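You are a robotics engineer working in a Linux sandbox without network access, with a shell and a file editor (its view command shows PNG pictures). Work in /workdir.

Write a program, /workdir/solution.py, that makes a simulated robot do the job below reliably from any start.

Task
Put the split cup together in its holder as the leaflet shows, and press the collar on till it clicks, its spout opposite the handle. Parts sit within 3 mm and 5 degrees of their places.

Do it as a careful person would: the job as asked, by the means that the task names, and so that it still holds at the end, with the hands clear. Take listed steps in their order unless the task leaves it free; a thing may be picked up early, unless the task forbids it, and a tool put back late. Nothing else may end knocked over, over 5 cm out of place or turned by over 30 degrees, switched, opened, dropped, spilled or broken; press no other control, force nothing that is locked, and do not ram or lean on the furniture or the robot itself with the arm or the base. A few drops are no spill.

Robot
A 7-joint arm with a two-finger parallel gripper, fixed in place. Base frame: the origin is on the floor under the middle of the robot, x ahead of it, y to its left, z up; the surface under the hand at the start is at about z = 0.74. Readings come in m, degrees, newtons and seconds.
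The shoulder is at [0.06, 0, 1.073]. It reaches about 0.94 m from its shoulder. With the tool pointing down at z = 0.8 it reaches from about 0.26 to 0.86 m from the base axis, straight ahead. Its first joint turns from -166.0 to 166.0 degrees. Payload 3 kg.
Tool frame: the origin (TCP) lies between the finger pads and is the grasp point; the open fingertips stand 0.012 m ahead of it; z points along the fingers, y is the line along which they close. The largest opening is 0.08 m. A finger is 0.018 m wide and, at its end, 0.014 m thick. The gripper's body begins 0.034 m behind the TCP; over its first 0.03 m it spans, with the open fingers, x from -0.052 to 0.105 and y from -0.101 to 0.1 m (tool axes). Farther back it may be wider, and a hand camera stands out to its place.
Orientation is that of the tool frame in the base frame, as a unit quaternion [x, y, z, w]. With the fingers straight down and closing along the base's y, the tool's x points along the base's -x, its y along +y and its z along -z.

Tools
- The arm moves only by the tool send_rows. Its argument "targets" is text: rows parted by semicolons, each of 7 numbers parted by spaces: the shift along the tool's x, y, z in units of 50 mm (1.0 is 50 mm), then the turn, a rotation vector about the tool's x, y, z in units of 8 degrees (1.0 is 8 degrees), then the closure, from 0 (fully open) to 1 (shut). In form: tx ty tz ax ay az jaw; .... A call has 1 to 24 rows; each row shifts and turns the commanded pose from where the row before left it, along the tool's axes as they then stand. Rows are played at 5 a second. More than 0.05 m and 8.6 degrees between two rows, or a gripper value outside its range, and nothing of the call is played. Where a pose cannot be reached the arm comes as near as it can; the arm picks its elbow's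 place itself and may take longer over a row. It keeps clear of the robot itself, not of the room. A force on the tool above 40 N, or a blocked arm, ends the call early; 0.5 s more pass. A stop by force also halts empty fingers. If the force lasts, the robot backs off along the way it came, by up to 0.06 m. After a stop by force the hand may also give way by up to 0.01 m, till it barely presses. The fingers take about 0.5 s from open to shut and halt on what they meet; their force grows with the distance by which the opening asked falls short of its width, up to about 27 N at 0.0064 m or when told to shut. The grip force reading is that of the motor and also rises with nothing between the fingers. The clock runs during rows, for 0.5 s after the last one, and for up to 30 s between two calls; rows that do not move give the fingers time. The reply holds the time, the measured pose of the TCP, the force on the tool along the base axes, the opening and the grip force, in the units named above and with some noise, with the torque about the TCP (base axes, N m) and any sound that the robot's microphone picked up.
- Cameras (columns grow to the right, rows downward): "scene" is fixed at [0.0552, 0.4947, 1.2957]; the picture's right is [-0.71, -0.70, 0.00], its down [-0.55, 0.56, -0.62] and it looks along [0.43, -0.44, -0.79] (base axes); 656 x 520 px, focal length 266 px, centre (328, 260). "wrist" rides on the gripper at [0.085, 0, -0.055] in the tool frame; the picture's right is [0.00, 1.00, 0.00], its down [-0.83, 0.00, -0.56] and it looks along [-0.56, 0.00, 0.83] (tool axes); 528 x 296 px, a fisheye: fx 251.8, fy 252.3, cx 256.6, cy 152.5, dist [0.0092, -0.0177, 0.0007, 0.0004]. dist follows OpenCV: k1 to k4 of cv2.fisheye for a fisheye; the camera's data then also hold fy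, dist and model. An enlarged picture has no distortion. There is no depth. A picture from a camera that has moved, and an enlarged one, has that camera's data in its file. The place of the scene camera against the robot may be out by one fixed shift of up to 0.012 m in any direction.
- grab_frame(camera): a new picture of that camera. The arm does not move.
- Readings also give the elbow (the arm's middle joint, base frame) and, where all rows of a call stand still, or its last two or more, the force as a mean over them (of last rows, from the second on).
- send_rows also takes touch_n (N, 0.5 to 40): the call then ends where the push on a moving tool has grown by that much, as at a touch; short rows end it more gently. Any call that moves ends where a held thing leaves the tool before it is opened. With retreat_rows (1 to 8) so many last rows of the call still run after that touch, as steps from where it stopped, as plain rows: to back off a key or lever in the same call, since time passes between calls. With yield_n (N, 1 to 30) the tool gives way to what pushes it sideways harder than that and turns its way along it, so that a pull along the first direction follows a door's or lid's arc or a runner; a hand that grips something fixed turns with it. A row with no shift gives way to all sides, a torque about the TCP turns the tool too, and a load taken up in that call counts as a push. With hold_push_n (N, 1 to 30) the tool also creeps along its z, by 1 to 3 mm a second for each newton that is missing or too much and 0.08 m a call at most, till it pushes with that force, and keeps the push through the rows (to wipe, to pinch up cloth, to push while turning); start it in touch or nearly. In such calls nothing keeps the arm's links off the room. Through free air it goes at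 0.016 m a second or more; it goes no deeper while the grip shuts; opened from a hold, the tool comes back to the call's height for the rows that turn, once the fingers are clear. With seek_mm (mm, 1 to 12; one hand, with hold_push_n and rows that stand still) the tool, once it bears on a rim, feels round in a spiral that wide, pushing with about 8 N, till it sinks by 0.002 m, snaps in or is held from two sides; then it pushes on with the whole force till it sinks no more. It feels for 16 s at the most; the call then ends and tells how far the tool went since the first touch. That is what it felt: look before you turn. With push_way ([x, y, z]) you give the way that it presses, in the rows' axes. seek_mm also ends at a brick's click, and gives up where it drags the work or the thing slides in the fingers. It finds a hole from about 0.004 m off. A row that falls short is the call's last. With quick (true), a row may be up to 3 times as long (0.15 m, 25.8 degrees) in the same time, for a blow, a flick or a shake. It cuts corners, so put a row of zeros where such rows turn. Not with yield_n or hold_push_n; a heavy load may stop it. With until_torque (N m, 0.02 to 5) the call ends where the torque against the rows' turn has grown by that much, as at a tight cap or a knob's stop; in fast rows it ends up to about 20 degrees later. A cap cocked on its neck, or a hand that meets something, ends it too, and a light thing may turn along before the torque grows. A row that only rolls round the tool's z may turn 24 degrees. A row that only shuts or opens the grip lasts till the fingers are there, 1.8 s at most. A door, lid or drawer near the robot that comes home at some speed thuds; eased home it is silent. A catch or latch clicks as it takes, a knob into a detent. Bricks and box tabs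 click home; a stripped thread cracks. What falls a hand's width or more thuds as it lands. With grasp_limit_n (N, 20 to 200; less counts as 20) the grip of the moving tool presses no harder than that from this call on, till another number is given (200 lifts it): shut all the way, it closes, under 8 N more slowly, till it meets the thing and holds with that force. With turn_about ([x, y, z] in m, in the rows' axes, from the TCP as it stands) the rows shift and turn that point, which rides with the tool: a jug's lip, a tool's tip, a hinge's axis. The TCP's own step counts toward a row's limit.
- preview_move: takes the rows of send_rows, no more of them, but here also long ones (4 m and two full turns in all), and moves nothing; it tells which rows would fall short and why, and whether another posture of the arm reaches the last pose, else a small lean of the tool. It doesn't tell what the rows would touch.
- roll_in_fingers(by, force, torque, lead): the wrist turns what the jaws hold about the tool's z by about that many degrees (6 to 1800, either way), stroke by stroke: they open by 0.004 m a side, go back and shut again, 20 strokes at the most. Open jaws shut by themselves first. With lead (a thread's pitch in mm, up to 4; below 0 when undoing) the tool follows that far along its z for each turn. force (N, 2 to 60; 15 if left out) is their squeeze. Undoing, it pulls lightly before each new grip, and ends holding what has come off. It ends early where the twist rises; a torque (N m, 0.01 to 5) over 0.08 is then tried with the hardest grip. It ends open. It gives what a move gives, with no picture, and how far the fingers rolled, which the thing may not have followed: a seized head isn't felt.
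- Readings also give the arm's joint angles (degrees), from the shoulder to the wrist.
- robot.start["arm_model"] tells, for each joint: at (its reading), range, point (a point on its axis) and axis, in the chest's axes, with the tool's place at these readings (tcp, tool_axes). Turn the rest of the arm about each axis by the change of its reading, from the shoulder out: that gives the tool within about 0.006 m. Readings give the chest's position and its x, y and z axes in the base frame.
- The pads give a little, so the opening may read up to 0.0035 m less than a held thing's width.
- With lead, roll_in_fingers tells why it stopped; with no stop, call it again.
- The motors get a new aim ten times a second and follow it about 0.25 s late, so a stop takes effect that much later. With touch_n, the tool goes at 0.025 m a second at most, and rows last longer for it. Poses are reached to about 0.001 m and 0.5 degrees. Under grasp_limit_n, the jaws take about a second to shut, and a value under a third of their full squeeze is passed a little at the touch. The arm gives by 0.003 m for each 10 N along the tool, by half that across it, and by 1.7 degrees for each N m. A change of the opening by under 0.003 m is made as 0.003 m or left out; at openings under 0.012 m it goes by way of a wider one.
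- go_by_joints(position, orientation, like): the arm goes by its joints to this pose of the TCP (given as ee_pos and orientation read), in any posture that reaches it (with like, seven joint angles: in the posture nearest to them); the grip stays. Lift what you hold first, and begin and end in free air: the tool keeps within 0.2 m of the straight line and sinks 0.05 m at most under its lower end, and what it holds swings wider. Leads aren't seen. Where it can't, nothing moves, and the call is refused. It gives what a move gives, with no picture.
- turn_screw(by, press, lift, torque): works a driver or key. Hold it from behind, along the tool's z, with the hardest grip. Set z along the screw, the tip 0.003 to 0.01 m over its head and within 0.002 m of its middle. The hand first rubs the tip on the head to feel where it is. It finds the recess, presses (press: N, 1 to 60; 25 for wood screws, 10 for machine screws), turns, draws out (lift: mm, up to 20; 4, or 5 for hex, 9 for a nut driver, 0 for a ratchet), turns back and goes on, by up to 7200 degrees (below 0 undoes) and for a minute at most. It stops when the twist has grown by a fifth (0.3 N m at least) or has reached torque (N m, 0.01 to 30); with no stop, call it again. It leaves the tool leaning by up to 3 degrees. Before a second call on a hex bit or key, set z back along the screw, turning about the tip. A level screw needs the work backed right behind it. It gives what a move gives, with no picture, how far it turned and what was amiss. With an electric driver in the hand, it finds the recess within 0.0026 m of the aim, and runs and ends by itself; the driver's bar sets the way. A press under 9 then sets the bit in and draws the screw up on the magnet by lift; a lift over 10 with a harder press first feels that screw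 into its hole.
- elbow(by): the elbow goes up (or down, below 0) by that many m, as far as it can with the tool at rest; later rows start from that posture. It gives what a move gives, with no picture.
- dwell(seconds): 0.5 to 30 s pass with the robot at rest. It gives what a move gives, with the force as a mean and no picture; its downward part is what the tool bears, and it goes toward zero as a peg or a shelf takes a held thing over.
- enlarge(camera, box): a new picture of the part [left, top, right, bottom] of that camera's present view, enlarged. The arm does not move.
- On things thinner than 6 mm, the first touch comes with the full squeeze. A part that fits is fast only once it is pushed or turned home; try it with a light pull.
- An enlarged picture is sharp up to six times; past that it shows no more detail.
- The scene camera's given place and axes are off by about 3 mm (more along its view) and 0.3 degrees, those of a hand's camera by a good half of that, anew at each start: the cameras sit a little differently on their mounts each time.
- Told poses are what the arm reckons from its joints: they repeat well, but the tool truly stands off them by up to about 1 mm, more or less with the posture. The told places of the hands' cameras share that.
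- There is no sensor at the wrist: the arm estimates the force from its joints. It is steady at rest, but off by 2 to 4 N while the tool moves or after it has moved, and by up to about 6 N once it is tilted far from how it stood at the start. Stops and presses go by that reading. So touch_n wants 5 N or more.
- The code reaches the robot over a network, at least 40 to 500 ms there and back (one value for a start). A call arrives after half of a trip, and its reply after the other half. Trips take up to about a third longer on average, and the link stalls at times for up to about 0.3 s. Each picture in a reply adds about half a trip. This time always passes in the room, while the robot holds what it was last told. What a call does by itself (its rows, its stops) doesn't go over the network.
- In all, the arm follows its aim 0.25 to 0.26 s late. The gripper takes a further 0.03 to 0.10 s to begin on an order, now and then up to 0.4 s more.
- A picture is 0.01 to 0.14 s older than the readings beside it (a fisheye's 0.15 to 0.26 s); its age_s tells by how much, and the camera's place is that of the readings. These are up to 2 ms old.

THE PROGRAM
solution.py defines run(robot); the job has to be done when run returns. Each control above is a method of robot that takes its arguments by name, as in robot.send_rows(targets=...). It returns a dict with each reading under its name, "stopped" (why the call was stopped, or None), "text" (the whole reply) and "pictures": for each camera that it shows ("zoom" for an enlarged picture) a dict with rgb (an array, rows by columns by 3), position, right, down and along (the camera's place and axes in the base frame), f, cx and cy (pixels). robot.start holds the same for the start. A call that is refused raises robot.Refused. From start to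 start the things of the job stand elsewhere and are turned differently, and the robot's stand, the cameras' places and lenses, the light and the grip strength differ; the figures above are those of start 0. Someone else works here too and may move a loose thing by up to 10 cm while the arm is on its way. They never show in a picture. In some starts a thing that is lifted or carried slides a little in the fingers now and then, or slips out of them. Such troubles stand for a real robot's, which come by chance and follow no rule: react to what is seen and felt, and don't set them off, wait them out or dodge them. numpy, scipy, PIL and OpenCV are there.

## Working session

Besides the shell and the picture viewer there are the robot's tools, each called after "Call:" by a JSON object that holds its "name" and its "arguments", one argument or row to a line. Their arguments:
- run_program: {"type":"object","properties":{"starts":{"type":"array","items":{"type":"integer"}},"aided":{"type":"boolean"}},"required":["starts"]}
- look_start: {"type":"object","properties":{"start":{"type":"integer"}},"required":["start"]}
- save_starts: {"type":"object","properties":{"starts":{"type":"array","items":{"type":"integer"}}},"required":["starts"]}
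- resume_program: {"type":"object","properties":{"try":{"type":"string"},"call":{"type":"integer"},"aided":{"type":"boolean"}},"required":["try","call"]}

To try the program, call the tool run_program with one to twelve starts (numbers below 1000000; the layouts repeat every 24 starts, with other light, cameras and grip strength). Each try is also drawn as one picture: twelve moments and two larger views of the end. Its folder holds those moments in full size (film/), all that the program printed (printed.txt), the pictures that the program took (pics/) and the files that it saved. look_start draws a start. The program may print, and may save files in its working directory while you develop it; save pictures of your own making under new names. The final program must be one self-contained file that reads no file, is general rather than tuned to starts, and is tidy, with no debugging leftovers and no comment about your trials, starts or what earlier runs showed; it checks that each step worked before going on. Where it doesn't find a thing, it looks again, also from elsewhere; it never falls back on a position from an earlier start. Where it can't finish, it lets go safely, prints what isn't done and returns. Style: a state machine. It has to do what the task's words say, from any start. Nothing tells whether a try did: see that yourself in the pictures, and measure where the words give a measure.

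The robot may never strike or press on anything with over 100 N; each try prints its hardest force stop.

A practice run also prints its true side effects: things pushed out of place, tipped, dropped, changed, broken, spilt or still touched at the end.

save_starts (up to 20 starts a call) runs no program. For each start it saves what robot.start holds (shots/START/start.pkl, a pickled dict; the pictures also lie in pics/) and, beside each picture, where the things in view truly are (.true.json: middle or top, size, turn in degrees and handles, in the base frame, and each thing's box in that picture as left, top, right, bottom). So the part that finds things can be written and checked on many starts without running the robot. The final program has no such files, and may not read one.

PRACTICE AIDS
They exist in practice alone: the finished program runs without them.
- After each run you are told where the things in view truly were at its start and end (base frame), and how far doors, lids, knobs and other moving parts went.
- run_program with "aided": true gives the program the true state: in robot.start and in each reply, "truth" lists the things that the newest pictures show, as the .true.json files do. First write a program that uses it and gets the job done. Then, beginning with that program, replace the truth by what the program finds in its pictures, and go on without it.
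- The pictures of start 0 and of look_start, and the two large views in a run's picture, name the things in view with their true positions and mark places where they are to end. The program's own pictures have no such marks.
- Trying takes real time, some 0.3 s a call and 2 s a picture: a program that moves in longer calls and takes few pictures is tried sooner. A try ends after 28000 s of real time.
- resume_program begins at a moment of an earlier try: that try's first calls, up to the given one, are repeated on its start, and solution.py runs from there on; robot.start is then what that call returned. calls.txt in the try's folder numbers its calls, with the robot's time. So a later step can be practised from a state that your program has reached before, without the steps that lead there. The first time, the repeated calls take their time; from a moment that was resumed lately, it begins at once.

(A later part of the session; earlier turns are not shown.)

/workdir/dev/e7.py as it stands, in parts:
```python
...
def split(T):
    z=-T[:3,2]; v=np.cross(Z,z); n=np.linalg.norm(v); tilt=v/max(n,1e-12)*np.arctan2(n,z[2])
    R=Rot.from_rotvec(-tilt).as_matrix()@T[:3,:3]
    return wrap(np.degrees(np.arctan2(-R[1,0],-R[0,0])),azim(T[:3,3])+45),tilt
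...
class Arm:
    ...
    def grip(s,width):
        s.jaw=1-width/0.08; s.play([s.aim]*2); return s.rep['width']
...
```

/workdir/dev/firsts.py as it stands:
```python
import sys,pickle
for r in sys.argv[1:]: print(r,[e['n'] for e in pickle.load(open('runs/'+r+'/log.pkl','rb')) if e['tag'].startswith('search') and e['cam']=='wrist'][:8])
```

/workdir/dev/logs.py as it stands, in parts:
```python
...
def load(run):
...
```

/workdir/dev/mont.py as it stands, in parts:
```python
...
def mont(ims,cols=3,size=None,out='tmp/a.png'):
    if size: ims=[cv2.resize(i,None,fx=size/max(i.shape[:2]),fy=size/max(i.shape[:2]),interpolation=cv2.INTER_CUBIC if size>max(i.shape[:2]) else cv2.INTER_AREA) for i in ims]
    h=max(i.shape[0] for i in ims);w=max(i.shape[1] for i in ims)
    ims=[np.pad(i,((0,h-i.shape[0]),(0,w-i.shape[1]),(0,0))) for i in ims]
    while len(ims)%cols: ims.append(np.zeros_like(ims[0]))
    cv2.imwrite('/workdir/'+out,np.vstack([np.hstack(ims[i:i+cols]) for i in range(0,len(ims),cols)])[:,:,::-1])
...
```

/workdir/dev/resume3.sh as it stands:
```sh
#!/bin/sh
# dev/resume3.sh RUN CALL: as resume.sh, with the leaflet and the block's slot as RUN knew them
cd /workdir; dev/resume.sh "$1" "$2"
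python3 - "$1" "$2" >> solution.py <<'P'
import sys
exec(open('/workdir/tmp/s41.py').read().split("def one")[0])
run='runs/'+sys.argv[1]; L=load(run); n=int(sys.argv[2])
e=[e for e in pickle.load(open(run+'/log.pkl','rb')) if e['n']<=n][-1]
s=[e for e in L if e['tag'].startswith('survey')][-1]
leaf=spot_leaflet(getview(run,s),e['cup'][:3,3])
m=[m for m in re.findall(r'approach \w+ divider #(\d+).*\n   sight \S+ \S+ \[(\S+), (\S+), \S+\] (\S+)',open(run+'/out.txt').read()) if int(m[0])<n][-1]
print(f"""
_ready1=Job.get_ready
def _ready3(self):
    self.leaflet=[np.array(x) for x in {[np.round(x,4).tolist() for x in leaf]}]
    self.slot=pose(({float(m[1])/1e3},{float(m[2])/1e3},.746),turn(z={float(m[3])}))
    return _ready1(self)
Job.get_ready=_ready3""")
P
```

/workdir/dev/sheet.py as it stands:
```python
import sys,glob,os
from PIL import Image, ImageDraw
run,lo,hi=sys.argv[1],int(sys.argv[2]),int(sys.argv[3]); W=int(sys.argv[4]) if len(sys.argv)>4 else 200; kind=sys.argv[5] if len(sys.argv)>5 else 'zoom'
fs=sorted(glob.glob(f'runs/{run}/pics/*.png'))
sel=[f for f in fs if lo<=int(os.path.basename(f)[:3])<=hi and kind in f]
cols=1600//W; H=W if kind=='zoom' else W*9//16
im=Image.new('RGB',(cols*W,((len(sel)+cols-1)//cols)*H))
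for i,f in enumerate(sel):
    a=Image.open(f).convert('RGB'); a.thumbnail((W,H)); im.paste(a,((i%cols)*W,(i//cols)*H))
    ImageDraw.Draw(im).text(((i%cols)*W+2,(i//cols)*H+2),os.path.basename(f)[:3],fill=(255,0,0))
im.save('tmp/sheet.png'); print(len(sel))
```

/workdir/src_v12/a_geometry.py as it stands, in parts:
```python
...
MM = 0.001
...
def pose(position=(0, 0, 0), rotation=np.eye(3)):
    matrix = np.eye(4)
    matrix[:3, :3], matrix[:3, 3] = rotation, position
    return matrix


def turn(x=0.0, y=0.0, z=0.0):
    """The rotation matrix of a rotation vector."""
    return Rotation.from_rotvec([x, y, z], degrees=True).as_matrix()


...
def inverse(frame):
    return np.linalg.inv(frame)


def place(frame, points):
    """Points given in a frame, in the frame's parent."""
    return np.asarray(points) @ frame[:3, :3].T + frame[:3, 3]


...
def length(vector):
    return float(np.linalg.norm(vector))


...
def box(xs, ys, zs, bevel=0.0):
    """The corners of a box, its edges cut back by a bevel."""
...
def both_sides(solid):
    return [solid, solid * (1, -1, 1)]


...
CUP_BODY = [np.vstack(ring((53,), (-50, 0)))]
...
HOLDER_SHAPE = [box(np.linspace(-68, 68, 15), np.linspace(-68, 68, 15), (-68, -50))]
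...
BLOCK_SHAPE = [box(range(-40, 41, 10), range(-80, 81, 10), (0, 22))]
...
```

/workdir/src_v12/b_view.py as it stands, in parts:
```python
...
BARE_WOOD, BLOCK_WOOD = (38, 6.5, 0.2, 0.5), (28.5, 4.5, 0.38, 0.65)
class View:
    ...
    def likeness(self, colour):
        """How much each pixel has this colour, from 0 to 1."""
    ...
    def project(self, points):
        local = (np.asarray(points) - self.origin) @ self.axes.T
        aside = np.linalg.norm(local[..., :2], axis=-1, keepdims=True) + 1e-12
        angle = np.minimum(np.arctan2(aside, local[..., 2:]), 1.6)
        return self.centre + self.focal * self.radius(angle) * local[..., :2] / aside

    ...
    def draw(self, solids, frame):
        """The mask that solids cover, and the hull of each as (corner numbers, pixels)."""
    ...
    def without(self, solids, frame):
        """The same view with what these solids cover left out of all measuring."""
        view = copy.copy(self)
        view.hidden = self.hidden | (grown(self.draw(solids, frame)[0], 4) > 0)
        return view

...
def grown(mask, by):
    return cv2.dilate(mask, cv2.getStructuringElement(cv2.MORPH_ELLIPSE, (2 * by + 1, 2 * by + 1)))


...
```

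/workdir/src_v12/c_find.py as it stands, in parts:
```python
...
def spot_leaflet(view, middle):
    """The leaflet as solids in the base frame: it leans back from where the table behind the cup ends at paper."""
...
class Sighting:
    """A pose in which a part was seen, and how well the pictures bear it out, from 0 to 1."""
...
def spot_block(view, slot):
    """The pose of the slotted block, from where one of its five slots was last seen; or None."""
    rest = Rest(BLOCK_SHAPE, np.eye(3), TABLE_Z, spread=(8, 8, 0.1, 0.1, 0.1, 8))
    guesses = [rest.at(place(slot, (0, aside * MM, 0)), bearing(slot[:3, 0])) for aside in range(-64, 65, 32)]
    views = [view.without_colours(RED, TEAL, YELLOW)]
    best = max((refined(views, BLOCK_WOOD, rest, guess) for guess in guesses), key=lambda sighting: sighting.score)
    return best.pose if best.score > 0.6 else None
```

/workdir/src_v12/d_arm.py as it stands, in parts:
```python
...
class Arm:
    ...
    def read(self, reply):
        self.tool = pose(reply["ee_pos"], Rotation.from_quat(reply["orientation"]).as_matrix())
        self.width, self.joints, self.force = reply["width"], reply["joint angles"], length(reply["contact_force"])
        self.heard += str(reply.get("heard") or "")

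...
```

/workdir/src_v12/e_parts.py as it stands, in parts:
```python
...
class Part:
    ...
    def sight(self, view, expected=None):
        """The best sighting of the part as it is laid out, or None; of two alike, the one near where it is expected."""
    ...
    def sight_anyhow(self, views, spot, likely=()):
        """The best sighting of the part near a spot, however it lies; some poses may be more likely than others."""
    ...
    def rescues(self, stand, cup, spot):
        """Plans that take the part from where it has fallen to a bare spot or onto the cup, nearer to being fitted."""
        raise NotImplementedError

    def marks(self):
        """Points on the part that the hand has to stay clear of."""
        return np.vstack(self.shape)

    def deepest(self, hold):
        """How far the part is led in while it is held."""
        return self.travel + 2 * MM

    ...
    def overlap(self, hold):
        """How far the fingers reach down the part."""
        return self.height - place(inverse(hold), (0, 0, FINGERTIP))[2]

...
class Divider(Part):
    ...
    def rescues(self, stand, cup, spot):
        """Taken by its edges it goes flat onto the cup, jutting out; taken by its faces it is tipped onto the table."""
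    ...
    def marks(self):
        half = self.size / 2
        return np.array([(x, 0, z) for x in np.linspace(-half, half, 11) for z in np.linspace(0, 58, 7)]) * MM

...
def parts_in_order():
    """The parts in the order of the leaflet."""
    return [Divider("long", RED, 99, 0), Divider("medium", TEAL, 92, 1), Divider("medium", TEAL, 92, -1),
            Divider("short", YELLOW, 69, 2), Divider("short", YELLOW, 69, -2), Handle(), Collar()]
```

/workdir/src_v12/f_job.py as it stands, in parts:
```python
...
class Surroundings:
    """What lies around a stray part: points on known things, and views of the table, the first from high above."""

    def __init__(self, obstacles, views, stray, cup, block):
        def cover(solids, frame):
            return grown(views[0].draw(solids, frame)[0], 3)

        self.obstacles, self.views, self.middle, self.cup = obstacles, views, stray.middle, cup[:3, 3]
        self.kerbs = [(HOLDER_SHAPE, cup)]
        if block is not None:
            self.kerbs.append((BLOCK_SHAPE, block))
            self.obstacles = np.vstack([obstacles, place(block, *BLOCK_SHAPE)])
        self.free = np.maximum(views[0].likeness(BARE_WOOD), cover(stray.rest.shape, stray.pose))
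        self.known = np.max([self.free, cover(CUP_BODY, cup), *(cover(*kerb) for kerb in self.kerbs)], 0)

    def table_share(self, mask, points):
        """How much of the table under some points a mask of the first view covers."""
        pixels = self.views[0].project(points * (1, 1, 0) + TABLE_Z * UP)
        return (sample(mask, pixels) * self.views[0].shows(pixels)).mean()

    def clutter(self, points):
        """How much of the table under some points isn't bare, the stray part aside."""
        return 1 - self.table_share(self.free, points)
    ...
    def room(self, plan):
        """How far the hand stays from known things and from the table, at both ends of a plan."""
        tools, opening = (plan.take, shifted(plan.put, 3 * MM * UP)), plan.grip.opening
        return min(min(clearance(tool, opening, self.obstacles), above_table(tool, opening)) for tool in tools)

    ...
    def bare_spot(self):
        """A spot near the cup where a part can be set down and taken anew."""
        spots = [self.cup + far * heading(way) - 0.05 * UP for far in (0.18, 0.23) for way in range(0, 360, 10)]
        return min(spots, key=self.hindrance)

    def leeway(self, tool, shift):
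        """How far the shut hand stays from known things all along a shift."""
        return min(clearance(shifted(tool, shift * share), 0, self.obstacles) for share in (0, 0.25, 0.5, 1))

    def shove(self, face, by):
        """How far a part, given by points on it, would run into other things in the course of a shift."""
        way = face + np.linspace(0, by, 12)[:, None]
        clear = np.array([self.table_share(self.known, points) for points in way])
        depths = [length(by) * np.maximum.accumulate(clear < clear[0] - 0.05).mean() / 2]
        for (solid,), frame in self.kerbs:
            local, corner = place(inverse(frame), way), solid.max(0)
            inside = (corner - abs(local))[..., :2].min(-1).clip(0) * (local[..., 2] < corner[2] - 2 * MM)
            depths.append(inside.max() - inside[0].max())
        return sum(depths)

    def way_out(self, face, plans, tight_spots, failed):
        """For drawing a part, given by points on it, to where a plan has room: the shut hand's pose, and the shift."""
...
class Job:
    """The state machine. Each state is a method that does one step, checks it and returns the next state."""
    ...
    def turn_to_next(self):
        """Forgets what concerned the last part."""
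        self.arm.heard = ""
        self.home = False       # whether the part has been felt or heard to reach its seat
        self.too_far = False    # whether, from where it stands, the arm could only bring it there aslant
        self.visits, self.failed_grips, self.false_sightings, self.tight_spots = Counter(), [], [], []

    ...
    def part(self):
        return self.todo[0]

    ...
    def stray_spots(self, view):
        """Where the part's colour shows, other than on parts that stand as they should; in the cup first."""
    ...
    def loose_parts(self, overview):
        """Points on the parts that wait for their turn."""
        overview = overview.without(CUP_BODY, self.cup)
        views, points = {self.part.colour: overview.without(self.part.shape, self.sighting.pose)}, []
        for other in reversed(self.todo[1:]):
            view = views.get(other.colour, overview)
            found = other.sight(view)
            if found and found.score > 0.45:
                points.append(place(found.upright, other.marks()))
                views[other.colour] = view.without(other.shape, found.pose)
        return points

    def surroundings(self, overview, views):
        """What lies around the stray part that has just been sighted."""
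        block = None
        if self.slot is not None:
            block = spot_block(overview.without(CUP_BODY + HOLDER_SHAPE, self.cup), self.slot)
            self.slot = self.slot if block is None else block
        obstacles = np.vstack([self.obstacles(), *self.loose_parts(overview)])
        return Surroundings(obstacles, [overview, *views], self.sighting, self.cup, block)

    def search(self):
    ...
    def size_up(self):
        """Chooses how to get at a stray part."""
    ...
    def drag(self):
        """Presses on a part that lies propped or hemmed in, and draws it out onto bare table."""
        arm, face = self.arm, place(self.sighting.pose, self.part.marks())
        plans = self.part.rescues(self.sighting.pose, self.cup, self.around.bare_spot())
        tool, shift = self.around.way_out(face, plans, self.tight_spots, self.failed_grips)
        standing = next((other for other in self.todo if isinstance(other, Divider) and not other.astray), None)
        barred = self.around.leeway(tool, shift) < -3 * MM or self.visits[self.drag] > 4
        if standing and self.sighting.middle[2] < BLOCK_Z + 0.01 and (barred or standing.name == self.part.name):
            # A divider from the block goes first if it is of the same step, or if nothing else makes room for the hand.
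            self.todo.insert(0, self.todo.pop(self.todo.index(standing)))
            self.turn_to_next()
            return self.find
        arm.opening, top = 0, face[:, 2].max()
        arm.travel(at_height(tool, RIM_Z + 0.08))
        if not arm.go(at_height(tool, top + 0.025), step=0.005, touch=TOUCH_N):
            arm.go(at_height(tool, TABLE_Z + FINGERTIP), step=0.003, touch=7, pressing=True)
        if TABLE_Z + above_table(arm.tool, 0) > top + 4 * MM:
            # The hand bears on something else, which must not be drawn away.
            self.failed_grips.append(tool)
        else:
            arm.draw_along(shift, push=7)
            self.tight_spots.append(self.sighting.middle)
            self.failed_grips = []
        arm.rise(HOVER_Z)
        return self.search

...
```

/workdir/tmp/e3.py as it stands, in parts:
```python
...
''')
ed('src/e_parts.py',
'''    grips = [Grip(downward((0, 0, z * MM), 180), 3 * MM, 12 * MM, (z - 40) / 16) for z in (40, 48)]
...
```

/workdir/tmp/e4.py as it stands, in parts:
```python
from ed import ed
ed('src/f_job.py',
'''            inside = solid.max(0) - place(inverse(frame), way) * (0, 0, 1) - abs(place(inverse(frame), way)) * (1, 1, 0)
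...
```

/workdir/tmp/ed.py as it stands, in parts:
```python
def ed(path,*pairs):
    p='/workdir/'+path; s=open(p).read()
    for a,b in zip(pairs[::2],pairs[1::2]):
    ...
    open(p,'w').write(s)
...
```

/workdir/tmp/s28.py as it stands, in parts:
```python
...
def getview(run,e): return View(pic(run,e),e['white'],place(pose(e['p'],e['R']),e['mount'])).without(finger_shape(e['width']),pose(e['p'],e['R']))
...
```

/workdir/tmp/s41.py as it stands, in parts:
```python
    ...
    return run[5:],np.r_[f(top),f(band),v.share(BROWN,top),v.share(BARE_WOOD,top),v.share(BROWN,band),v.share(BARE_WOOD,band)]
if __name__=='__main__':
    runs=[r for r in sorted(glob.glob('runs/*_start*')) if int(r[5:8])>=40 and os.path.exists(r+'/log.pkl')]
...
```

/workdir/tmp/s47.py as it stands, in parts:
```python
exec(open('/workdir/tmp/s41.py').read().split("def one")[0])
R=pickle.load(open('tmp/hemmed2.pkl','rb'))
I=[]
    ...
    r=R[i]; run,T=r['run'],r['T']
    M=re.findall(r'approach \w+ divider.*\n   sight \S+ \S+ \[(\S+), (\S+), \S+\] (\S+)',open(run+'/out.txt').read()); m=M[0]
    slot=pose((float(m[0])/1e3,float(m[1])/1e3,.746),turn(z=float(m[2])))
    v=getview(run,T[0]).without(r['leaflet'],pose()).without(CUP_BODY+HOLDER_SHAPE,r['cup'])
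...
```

View /workdir/tmp/sheet.png

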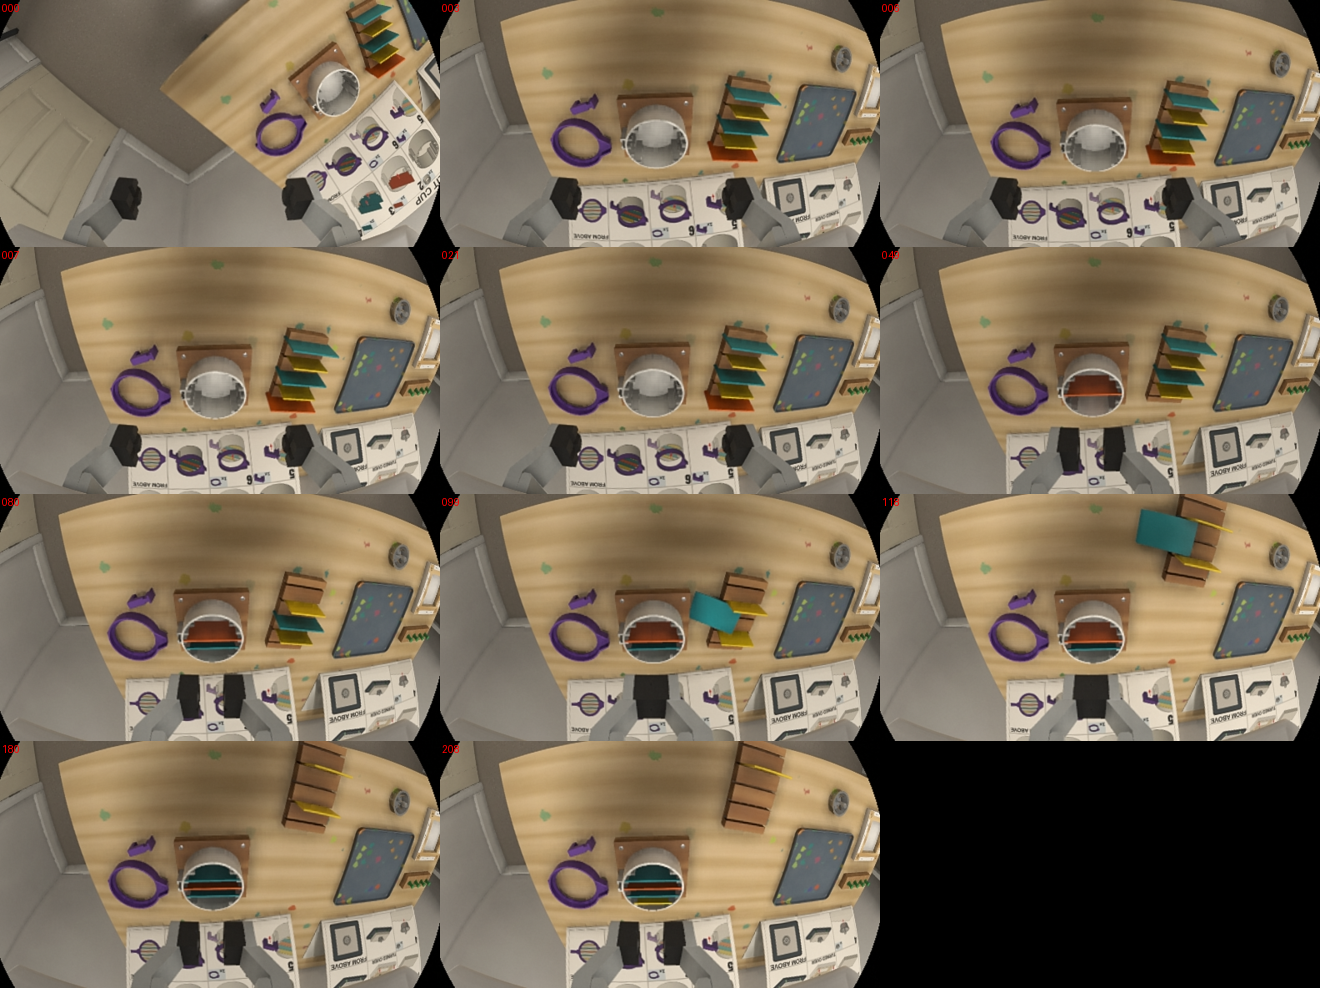

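```bash
cd /workdir/tmp && python3 - <<'P'
from ed import ed
ed('src/e_parts.py', '''    def deepest(self, hold):
        return self.height - self.overlap(hold) - 2 * MM
''', '''    def shelter(self, stand, point):
        """A solid and its pose: the room over the block that the standing plate shuts off from a point."""
        behind = -np.sign(place(inverse(stand), point)[1])
        return [box((-self.size / 2, self.size / 2), (-41.5, 41.5), (16, 58))], stand @ pose((0, behind * 40 * MM, 0))

    def deepest(self, hold):
        return self.height - self.overlap(hold) - 2 * MM
''')
ed('src/f_job.py', '''    """What lies around a stray part: points on known things, and views of the table, the first from high above."""

    def __init__(self, obstacles, views, stray, cup, block):
        def cover(solids, frame):
            return grown(views[0].draw(solids, frame)[0], 3)

        self.obstacles, self.views, self.middle, self.cup = obstacles, views, stray.middle, cup[:3, 3]
        self.kerbs = [(HOLDER_SHAPE, cup)]
        if block is not None:
            self.kerbs.append((BLOCK_SHAPE, block))
            self.obstacles = np.vstack([obstacles, place(block, *BLOCK_SHAPE)])
        self.free = np.maximum(views[0].likeness(BARE_WOOD), cover(stray.rest.shape, stray.pose))
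        self.known = np.max([self.free, cover(CUP_BODY, cup), *(cover(*kerb) for kerb in self.kerbs)], 0)
''', '''    """What lies around a stray part.

    Obstacles are points that the hand has to avoid, kerbs are boxes with their poses that the part can't be
    drawn through, and the first of the views is from high above.
    """

    def __init__(self, obstacles, kerbs, views, stray, cup):
        def cover(solids, frame):
            return grown(views[0].draw(solids, frame)[0], 3)

        self.obstacles, self.kerbs, self.views = obstacles, kerbs, views
        self.middle, self.cup = stray.middle, cup[:3, 3]
        self.free = np.maximum(views[0].likeness(BARE_WOOD), cover(stray.rest.shape, stray.pose))
        self.known = np.max([self.free, cover(CUP_BODY, cup), *(cover(*kerb) for kerb in kerbs)], 0)
''',
'''            local, corner = place(inverse(frame), way), solid.max(0)
            inside = (corner - abs(local))[..., :2].min(-1).clip(0) * (local[..., 2] < corner[2] - 2 * MM)
''', '''            local, low, high = place(inverse(frame), way), solid.min(0), solid.max(0)
            level = (local[..., 2] > low[2] - 8 * MM) & (local[..., 2] < high[2] - 2 * MM)
            inside = level * (high - abs(local))[..., :2].min(-1).clip(0)
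''',
'''        """Points on the parts that wait for their turn."""
        overview = overview.without(CUP_BODY, self.cup)
        views, points = {self.part.colour: overview.without(self.part.shape, self.sighting.pose)}, []
        for other in reversed(self.todo[1:]):
            view = views.get(other.colour, overview)
            found = other.sight(view)
            if found and found.score > 0.45:
                points.append(place(found.upright, other.marks()))
                views[other.colour] = view.without(other.shape, found.pose)
        return points
''', '''        """The parts that wait for their turn, each with its pose."""
        overview = overview.without(CUP_BODY, self.cup)
        views = {self.part.colour: overview.without(self.part.shape, self.sighting.pose)}
        for other in reversed(self.todo[1:]):
            view = views.get(other.colour, overview)
            found = other.sight(view)
            if found and found.score > 0.45:
                views[other.colour] = view.without(other.shape, found.pose)
                yield other, found.upright
''',
'''        block = None
        if self.slot is not None:
            block = spot_block(overview.without(CUP_BODY + HOLDER_SHAPE, self.cup), self.slot)
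            self.slot = self.slot if block is None else block
        obstacles = np.vstack([self.obstacles(), *self.loose_parts(overview)])
        return Surroundings(obstacles, [overview, *views], self.sighting, self.cup, block)
''', '''        obstacles, kerbs = [self.obstacles()], [(HOLDER_SHAPE, self.cup)]
        beside_cup = overview.without(CUP_BODY + HOLDER_SHAPE, self.cup)
        block = None if self.slot is None else spot_block(beside_cup, self.slot)
        if block is not None:
            self.slot = block
            obstacles.append(place(block, *BLOCK_SHAPE))
            kerbs.append((BLOCK_SHAPE, block))
        for other, stand in self.loose_parts(overview):
            obstacles.append(place(stand, other.marks()))
            if isinstance(other, Divider):
                kerbs.append(other.shelter(stand, self.sighting.middle))
        return Surroundings(np.vstack(obstacles), kerbs, [overview, *views], self.sighting, self.cup)
''')
P
cd /workdir && dev/build.sh && cat > tmp/s48.py <<'P'
# offline viewer for hemmed-in cases: builds from logs; usage s48.py [build] [indices]
import os,types,time
exec(open('/workdir/tmp/s41.py').read().split("def one")[0])
F='tmp/hemmed3.pkl'
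def setup(r):
    run,T=r['run'],r['T']; j=Job.__new__(Job); P=parts_in_order(); j.arm=types.SimpleNamespace(tool=pose(T[-1]['p'],T[-1]['R']))
    j.todo,j.done=[P[i] for i in r['todo']],[P[i] for i in range(7) if i not in r['todo']]
    j.cup=r['cup']; j.turn_to_next(); j.leaflet=r['leaflet']; j.slot=r['slot']
    over=getview(run,T[0]).without(j.leaflet,pose()); mid=j.cup[:3,3]
    spot=r['spot'] if 'spot' in r else j.stray_spots(over)[0]; r['spot']=spot
    views=[getview(run,e) for e in T[1:]]; views=[v.without(CUP_BODY,j.cup) if (spot-mid)[:2]@(v.origin-mid)[:2]<0 else v for v in views]
    if 'pose' not in r:
        s=j.part.sight_anyhow(views,spot); r['pose'],r['score']=s.pose,s.score
    j.sighting=Sighting(replace(j.part.rest,shape=j.part.shape),r['pose'],r['score'])
    return j,over,views
def slot_of(run):
    m=re.findall(r'approach \w+ divider.*\n   sight \S+ \S+ \[(\S+), (\S+), \S+\] (\S+)',open(run+'/out.txt').read())[0]
    return pose((float(m[0])/1e3,float(m[1])/1e3,.746),turn(z=float(m[2])))
def new(c):
    run,nth,todo=c; run='runs/'+run; L=load(run)
    i=[i for i,e in enumerate(L) if e['tag'].startswith('search') and e['cam']=='wrist'][nth]; T=L[i:i+4]
    e=[e for e in L if e['tag'].startswith('survey')][-1]
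    r=dict(run=run,T=T,todo=todo,cup=T[0]['cup'],leaflet=spot_leaflet(getview(run,e),T[0]['cup'][:3,3]),slot=slot_of(run)); setup(r); return r
def one(r):
    j,over,views=setup(r); run,T,part=r['run'],r['T'],j.part
    j.around=A=j.surroundings(over,views); j.reachable=lambda p:True
    nxt=j.size_up().__name__
    face=place(j.sighting.pose,part.marks()); plans=part.rescues(j.sighting.pose,j.cup,A.bare_spot())
    tool,shift=A.way_out(face,plans,[],[])
    im=cv2.resize(pic(run,T[0])['rgb'],None,fx=2,fy=2,interpolation=cv2.INTER_CUBIC)
    def poly(pts,c):
        h=cv2.convexHull((over.project(pts)*2+.5).astype(np.int32)); cv2.polylines(im,[h],True,c,1,cv2.LINE_AA)
    for solids,f in A.kerbs[:2]: poly(place(f,solids[0][solids[0][:,2]==solids[0][:,2].max()]),(0,0,255))
    poly(face,(255,255,255)); poly(face+shift,(255,0,0)); cv2.circle(im,tuple((over.project(tool[:3,3]+.012*tool[:3,2])*2).astype(int)),4,(255,0,255),-1)
    if nxt=='salvage':
        for f in both_sides(box((-9,9),(j.plan.grip.opening*500,j.plan.grip.opening*500+14),(12,))): poly(place(j.plan.take,f),(0,255,0))
    im=im[60:500,330:900].copy(); cv2.putText(im,'%s %s room %.0f shove %.0f lee %.0f k%d'%(run[5:],nxt,1e3*A.room(j.plan),1e3*A.shove(face,shift),1e3*A.leeway(tool,shift),len(A.kerbs)),(4,16),0,.55,(255,0,0),2)
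    return im
if __name__=='__main__':
    if sys.argv[1:2]==['add']:
        R=pickle.load(open(F,'rb')) if os.path.exists(F) else []
        if not R:
            for r in pickle.load(open('tmp/hemmed2.pkl','rb')):
                r['todo']=[2,5,6] if r['run'].endswith('483') and r['k']==4 else list(range(r['k'],7)); r['slot']=slot_of(r['run']); R.append(r)
        with Pool() as p: R+=p.map(new,eval(sys.argv[2]),1)
        pickle.dump(R,open(F,'wb')); print([(i,r['run'][5:],round(r['score'],2)) for i,r in enumerate(R)]); sys.exit()
    R=pickle.load(open(F,'rb')); sel=[R[int(i)] for i in sys.argv[1:]] or R
    with Pool() as p: I=p.map(one,sel,1)
    mont(I,4,440)
P
python3 tmp/s48.py add "[('118_start24',0,[2,3,4,5,6]),('118_start24',1,[2,3,4,5,6]),('118_start42',0,[1,2,3,4,5,6]),('118_start42',1,[1,2,3,4,5,6]),('118_start42',3,[1,3,4,5,6]),('118_start42',4,[1,3,4,5,6]),('118_start27',0,[2,3,4,5,6]),('118_start28',1,[2,3,4,5,6]),('118_start43',1,[1,3,4,5,6])]" && python3 tmp/s48.py 19 20 21 22 23 24 25 26 27 0 3 13
```

```text
1927 solution.pymultiprocessing.pool.RemoteTraceback: 
"""
Traceback (most recent call last):
  File "/workdir/tmp/s48.py", line 23, in new
    r=dict(run=run,T=T,todo=todo,cup=T[0]['cup'],leaflet=spot_leaflet(getview(run,e),T[0]['cup'][:3,3]),slot=slot_of(run)); setup(r); return r
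                                                                                                                            ~~~~~^^^
  File "/workdir/tmp/s48.py", line 10, in setup
    spot=r['spot'] if 'spot' in r else j.stray_spots(over)[0]; r['spot']=spot
                                       ~~~~~~~~~~~~~~~~~~~^^^
IndexError: list index out of range
"""

The above exception was the direct cause of the following exception:

Traceback (most recent call last):
  File "/workdir/tmp/s48.py", line 45, in <module>
    with Pool() as p: R+=p.map(new,eval(sys.argv[2]),1)
                         ~~~~~^^^^^^^^^^^^^^^^^^^^^^^^^
IndexError: list index out of range
```

View /workdir/tmp/a.png

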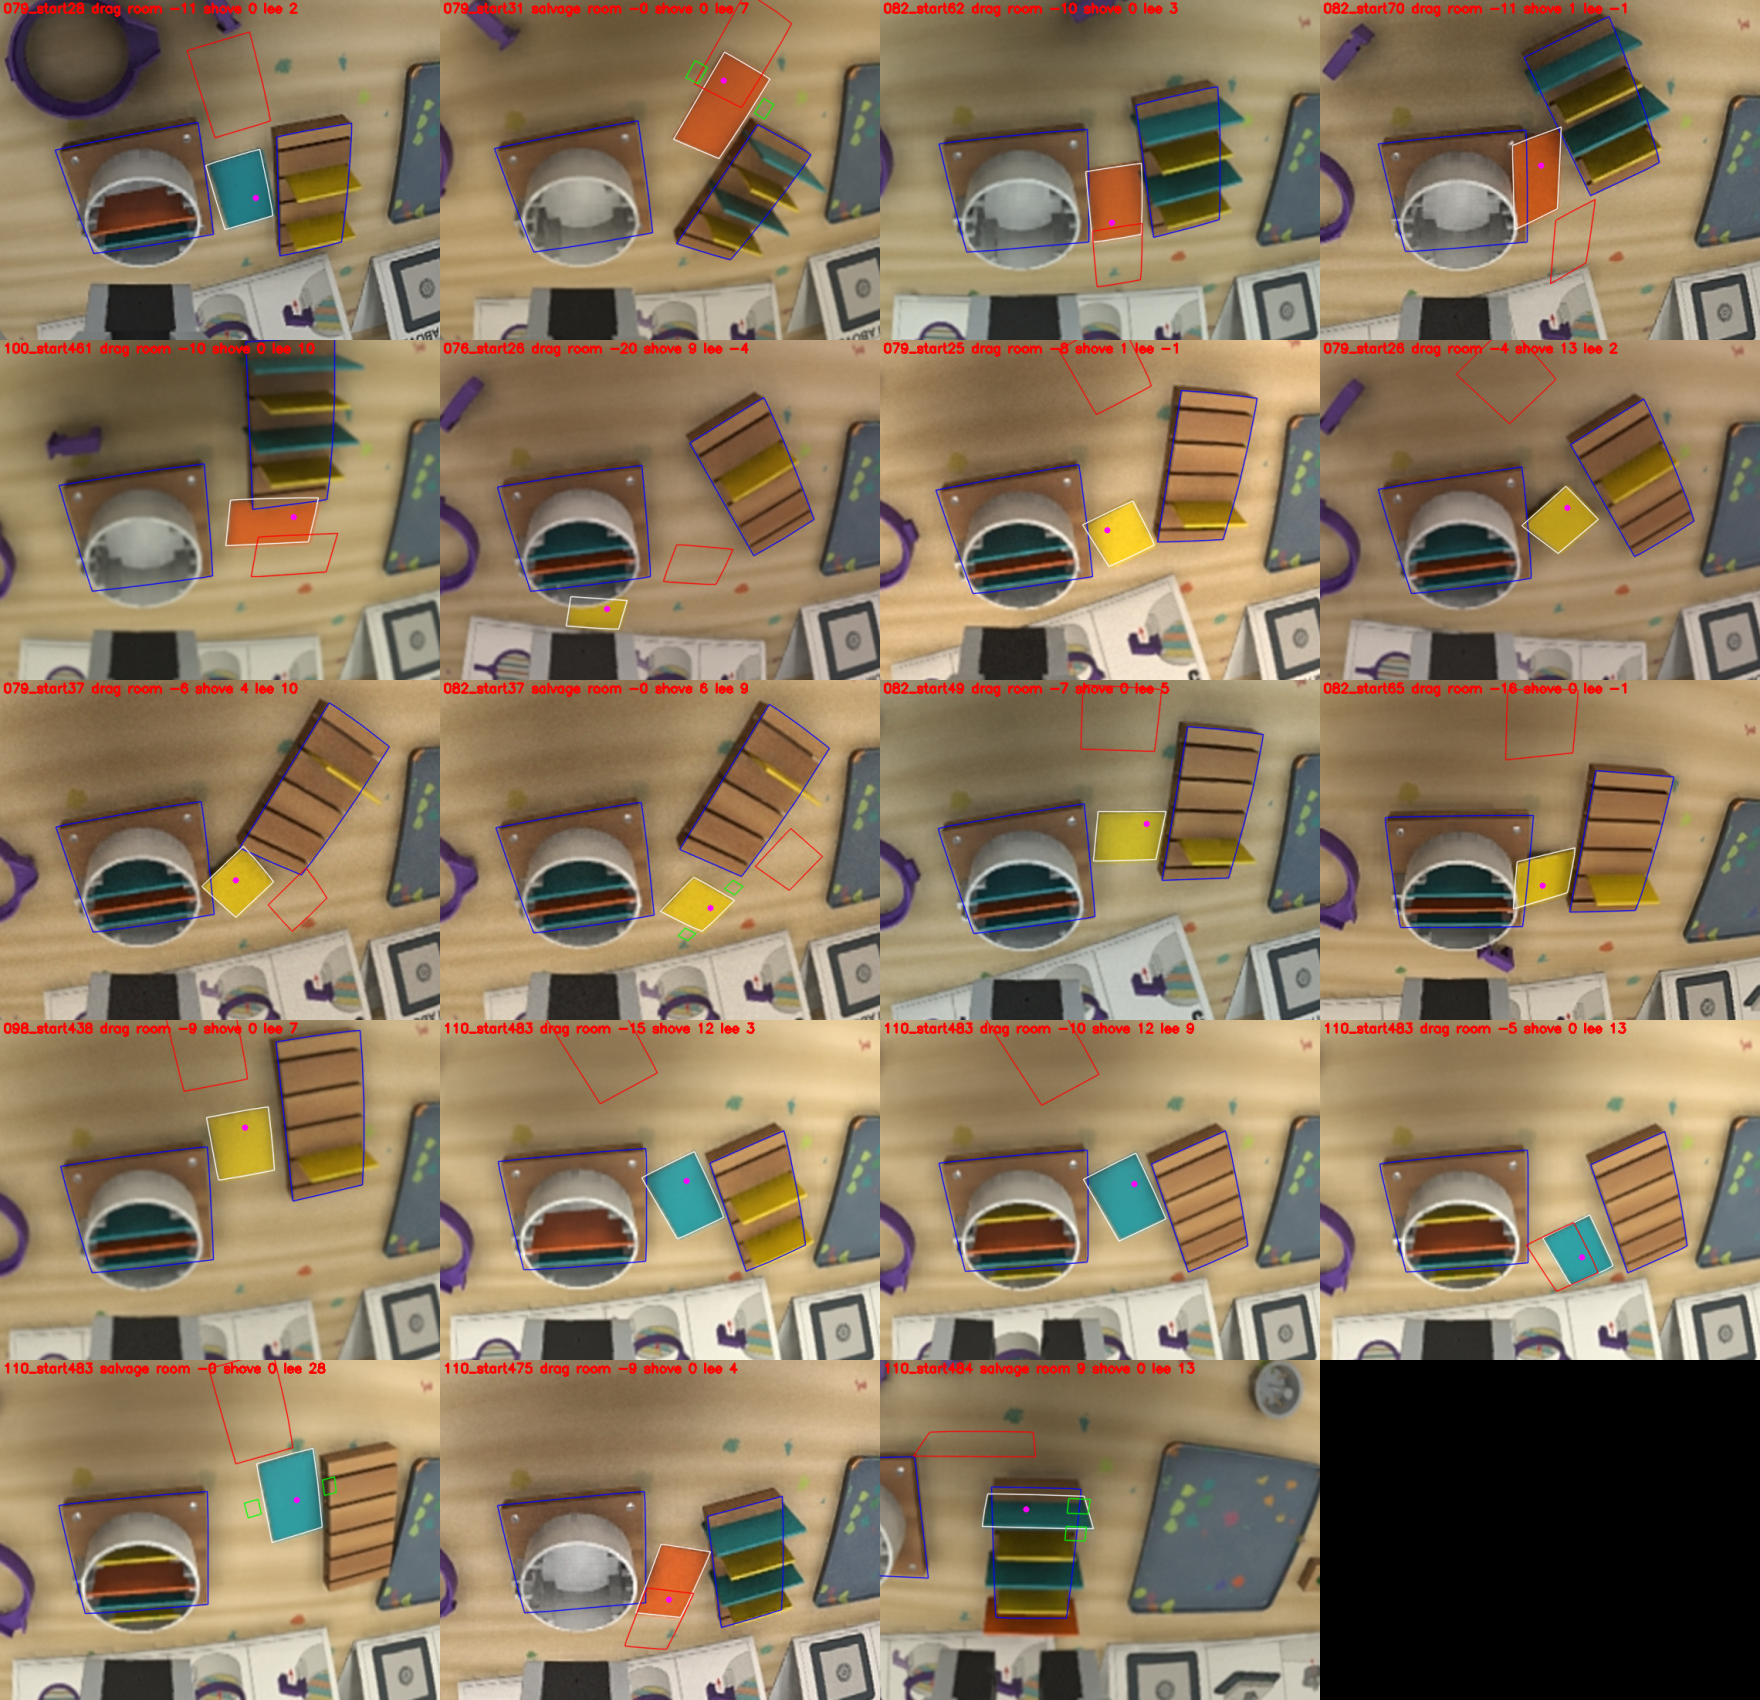

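```bash
cd /workdir && for s in 42 28 43 27; do echo == $s; grep -A1 "^search" runs/118_start$s/out.txt | grep -v '^--' | cut -c1-70 | paste - - ; python3 dev/firsts.py 118_start$s; done
```

```text
== 42
search medium divider #56 t90 Q [-10.1, 39.9, 48.6, 104.9, -37.3, 52.6	   sight t11 n101 [540.0, 390.0, 787.0] -105.0 0.74
search medium divider #70 t141 Q [-17.5, 29.7, 61.5, 133.6, -58.2, 45.	   sight t112 n22 [480.0, 370.0, 751.0] -86.0 0.91
search medium divider #104 t215	   sight t112 n158 [480.0, 370.0, 751.0] 94.0 0.89
search medium divider #118 t262 Q [-13.1, 26.5, 52.5, 133.0, -37.2, 35	   sight t89 n178 [459.0, 346.0, 740.0] 91.0 0.89
search medium divider #134 t315	   sight t88 n178 [440.0, 292.0, 741.0] 92.0 0.9
118_start42 [58, 74, 106, 121, 137]
== 28
search medium divider #88 t130	   sight t0 n90 [23.0, 725.0, 783.0] -178.0 0.61
search medium divider #124 t202 Q [37.7, 47.8, 48.3, 92.0, -40.4, 58.9	   sight t89 n1 [101.0, 652.0, 740.0] 87.0 0.83
search medium divider #140 t252	   sight t90 n1 [110.0, 597.0, 740.0] 90.0 0.94
118_start28 [91, 93, 95, 104, 126, 143]
== 43
search medium divider #57 t90 Q [-18.3, 35.1, 57.5, 118.3, -40.4, 48.8	   sight t91 n1 [450.0, 443.0, 741.0] 47.0 0.89
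search medium divider #96 t174	   sight t91 n1 [450.0, 443.0, 741.0] 47.0 0.88
search medium divider #112 t228	   sight t90 n179 [363.0, 340.0, 741.0] -132.0 0.89
118_start43 [59, 98, 115]
== 27
search medium divider #77 t116 Q [-13.2, 44.3, 57.4, 106.4, -45.2, 55.	   sight t91 n2 [503.0, 522.0, 741.0] 67.0 0.88
search medium divider #93 t168 Q [-8.4, 29.0, 52.4, 129.7, -19.4, 39.1	   sight t89 n179 [424.0, 396.0, 741.0] -121.0 0.89
118_start27 [79, 97]
```

```bash
cd /workdir && rm -f tmp/a.png && python3 tmp/s48.py add "[('118_start24',0,[2,3,4,5,6]),('118_start24',1,[2,3,4,5,6]),('118_start42',0,[1,2,3,4,5,6]),('118_start42',1,[1,2,3,4,5,6]),('118_start42',2,[1,3,4,5,6]),('118_start42',3,[1,3,4,5,6]),('118_start27',0,[2,3,4,5,6]),('118_start28',4,[2,3,4,5,6]),('118_start43',1,[1,3,4,5,6])]" && python3 tmp/s48.py 19 20 21 22 23 24 25 26 27 0 3 13
```

```text
[(0, '079_start28', np.float64(0.83)), (1, '079_start31', np.float64(0.92)), (2, '082_start62', np.float64(0.83)), (3, '082_start70', np.float64(0.86)), (4, '100_start461', np.float64(0.78)), (5, '076_start26', np.float64(0.82)), (6, '079_start25', np.float64(0.83)), (7, '079_start26', np.float64(0.89)), (8, '079_start37', np.float64(0.9)), (9, '082_start37', np.float64(0.86)), (10, '082_start49', np.float64(0.77)), (11, '082_start65', np.float64(0.76)), (12, '098_start438', np.float64(0.86)), (13, '110_start483', np.float64(0.89)), (14, '110_start483', np.float64(0.87)), (15, '110_start483', np.float64(0.92)), (16, '110_start483', np.float64(0.9)), (17, '110_start475', np.float64(0.86)), (18, '110_start484', np.float64(0.9)), (19, '118_start24', np.float64(0.85)), (20, '118_start24', np.float64(0.92)), (21, '118_start42', np.float64(0.74)), (22, '118_start42', np.float64(0.91)), (23, '118_start42', np.float64(0.89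)), (24, '118_start42', np.float64(0.89)), (25, '118_start27', np.float64(0.88)), (26, '118_start28', np.float64(0.83)), (27, '118_start43', np.float64(0.88))]
```

View /workdir/tmp/a.png

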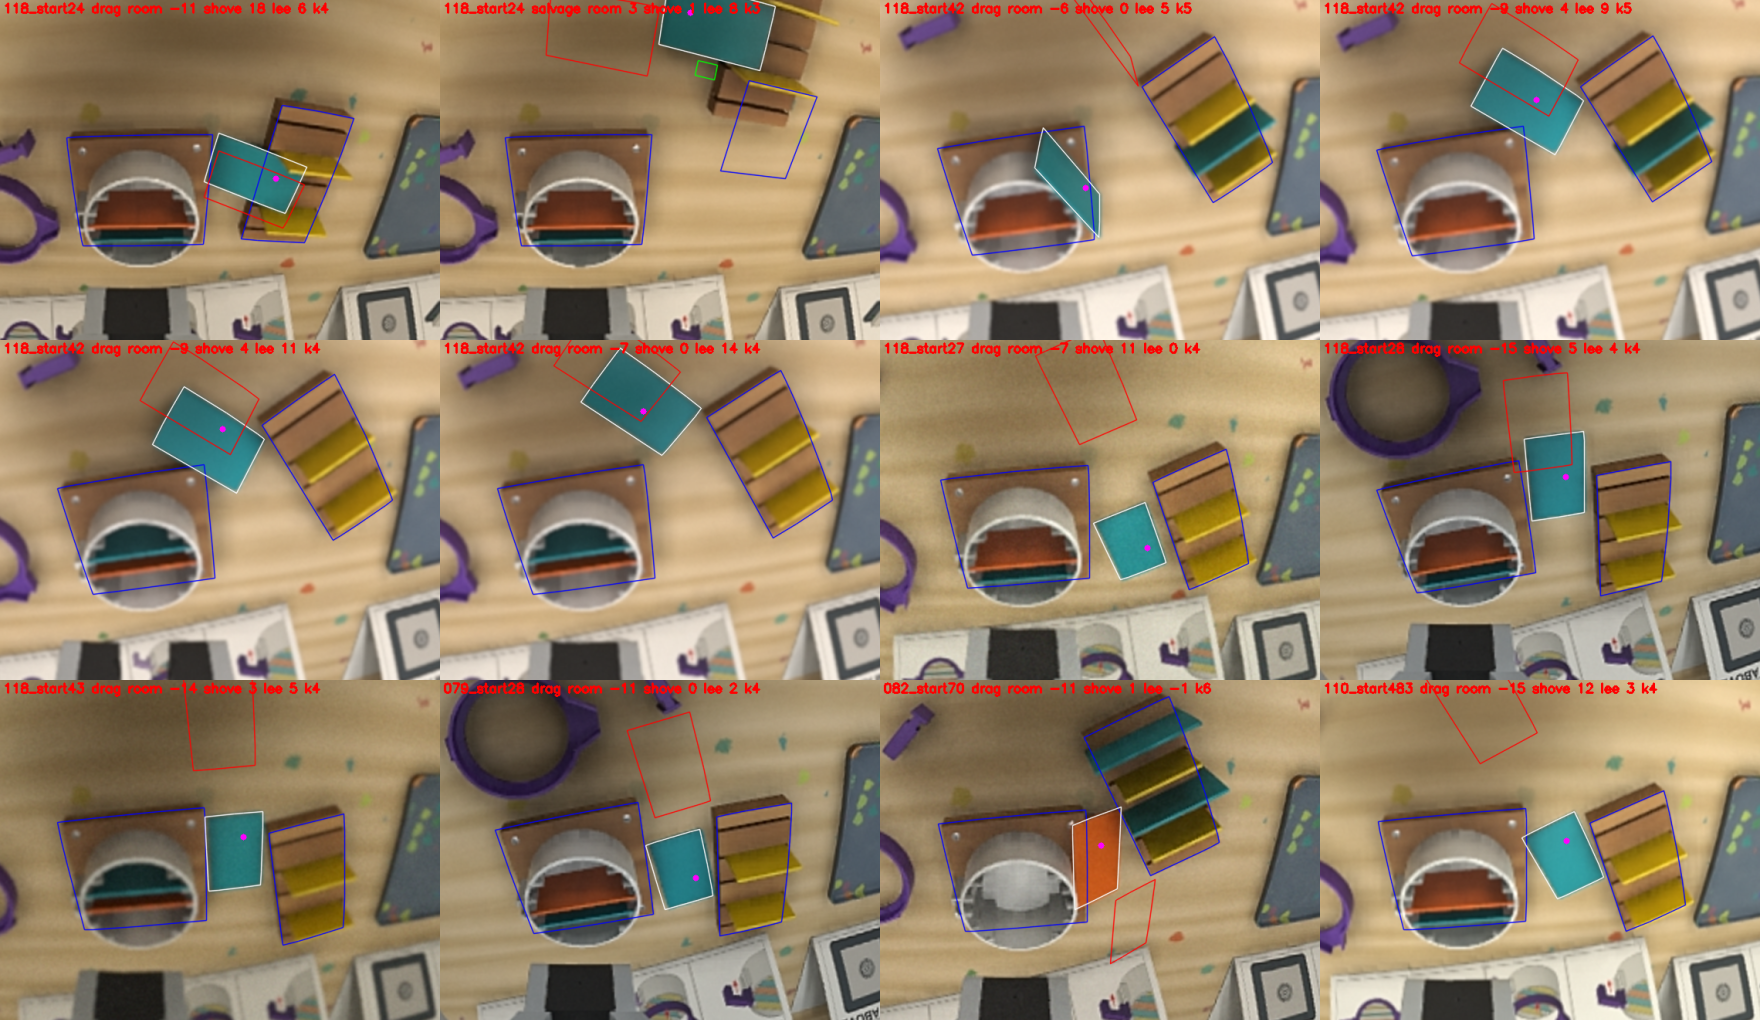

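```bash
cd /workdir/tmp && python3 - <<'P'
from ed import ed
ed('src/f_job.py', '''        arm, face = self.arm, place(self.sighting.pose, self.part.marks())
        plans = self.part.rescues(self.sighting.pose, self.cup, self.around.bare_spot())
        tool, shift = self.around.way_out(face, plans, self.tight_spots, self.failed_grips)
''', '''        arm, around, face = self.arm, self.around, place(self.sighting.pose, self.part.marks())
        plans = self.part.rescues(self.sighting.pose, self.cup, around.bare_spot())
        tool, shift = around.way_out(face, plans, self.tight_spots, self.failed_grips)
''', '''        barred = self.around.leeway(tool, shift) < -3 * MM or self.visits[self.drag] > 4
''', '''        barred = around.leeway(tool, shift) < -3 * MM or around.shove(face, shift) > 0.015 or self.visits[self.drag] > 4
''', '''if nothing else makes room for the hand.''', '''if nothing else makes enough room.''')
P
cd /workdir && python3 dev/firsts.py 118_start24 && dev/resume3.sh 118_start24 81; awk 'length>120' src/*.py
```

```text
118_start24 [81, 96]
1927 solution.py
```

Call:
{"name": "resume_program", "arguments": {
  "try": "118_start24",
  "call": 81
}}

```text
start 24: the program ran to its end; ended at 506 s after 212 calls; force stops 0; side effects: none; picture: runs/119_start24/film.png
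truly, at the start (base frame, m): short divider middle [0.355, 0.499, 0.775], turned -53.0 degrees; medium divider middle [0.279, 0.44, 0.775], turned -53.0 degrees; long divider middle [0.381, 0.518, 0.775], turned -53.0 degrees; medium divider middle [0.33, 0.479, 0.775], turned -53.0 degrees; short divider middle [0.304, 0.46, 0.775], turned -53.0 degrees; slide-in handle middle [0.503, 0.245, 0.756], turned -30.0 degrees; spout collar middle [0.593, 0.287, 0.752], turned -47.0 degrees; split cup body middle [0.457, 0.373, 0.777], turned -45.0 degrees
truly, at the end (base frame, m): short divider middle [0.431, 0.352, 0.779], turned -46.0 degrees; medium divider middle [0.466, 0.389, 0.779], turned -46.0 degrees; long divider middle [0.455, 0.376, 0.779], turned -46.0 degrees; medium divider middle [0.442, 0.365, 0.779], turned 134.0 degrees; short divider middle [0.479, 0.401, 0.779], turned -46.0 degrees; slide-in handle middle [0.508, 0.322, 0.782], turned -46.0 degrees; spout collar middle [0.452, 0.379, 0.812], turned -45.0 degrees; split cup body middle [0.457, 0.374, 0.777], turned -46.0 degrees; slotted block middle [0.27, 0.438, 0.751], turned -56.0 degrees; split cup leaflet middle [0.648, 0.547, 0.873], turned -39.0 degrees
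Done: the dividers and the handle are in their seats, and the collar has clicked. END t506 calls 212
```

```bash
cd /workdir && python3 dev/sum.py 119; python3 dev/sheet.py 119_start24 95 260 330 wrist
```

```text
24 OK t506  lon:. med:H.f?ZDH.f?ZD?ZVSCUlAI. sho:fagbfaglAI.faglAI. | sho/grasp#20 touch [-0.8, -0.3, -4.0] [-0.8, 0.8, 1.2]
7
```

View /workdir/tmp/sheet.png

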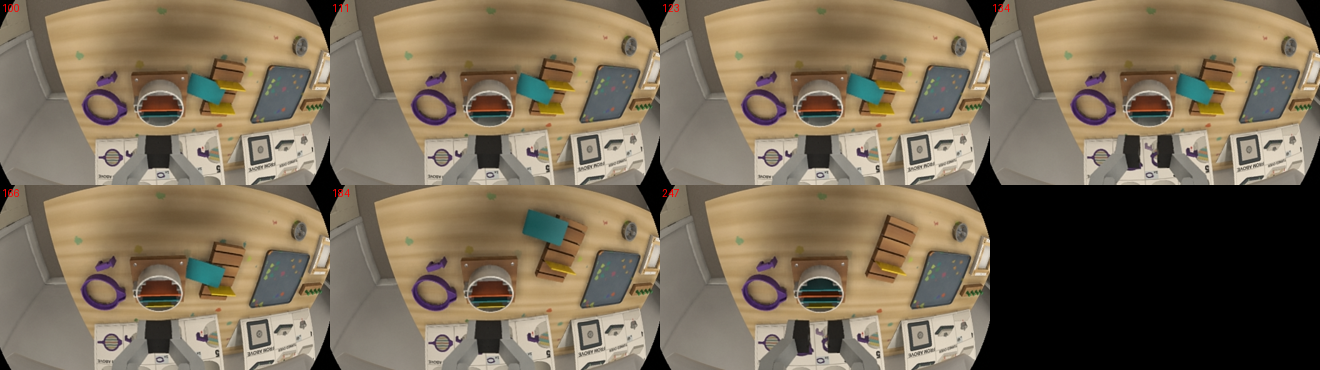

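```bash
cd /workdir/tmp && python3 - <<'P'
from ed import ed
ed('src/f_job.py', '''        """How far a part, given by points on it, would run into other things in the course of a shift."""
''', '''        """How far a part, given by points on it, would run into things or ride on the loose block during a shift."""
''', '''        for (solid,), frame in self.kerbs:
            local, low, high = place(inverse(frame), way), solid.min(0), solid.max(0)
            level = (local[..., 2] > low[2] - 8 * MM) & (local[..., 2] < high[2] - 2 * MM)
            inside = level * (high - abs(local))[..., :2].min(-1).clip(0)
            depths.append(inside.max() - inside[0].max())
''', '''        for solids, frame in self.kerbs:
            local, low, high = place(inverse(frame), way), solids[0].min(0), solids[0].max(0)
            within, over = (high - abs(local))[..., :2].min(-1).clip(0), local[..., 2] - high[2]
            inside = within * (local[..., 2] > low[2] - 8 * MM) * (over < -2 * MM)
            depths.append(inside.max() - inside[0].max())
            if solids is BLOCK_SHAPE:
                depths.append(length(by) * ((within > 0) & (abs(over - 5 * MM) < 7 * MM)).any(1).mean())
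''')
P
cd /workdir && dev/build.sh && python3 tmp/s48.py 19 21 22 25 26 27 3 4 8 11 1 16
```

```text
1929 solution.py
```

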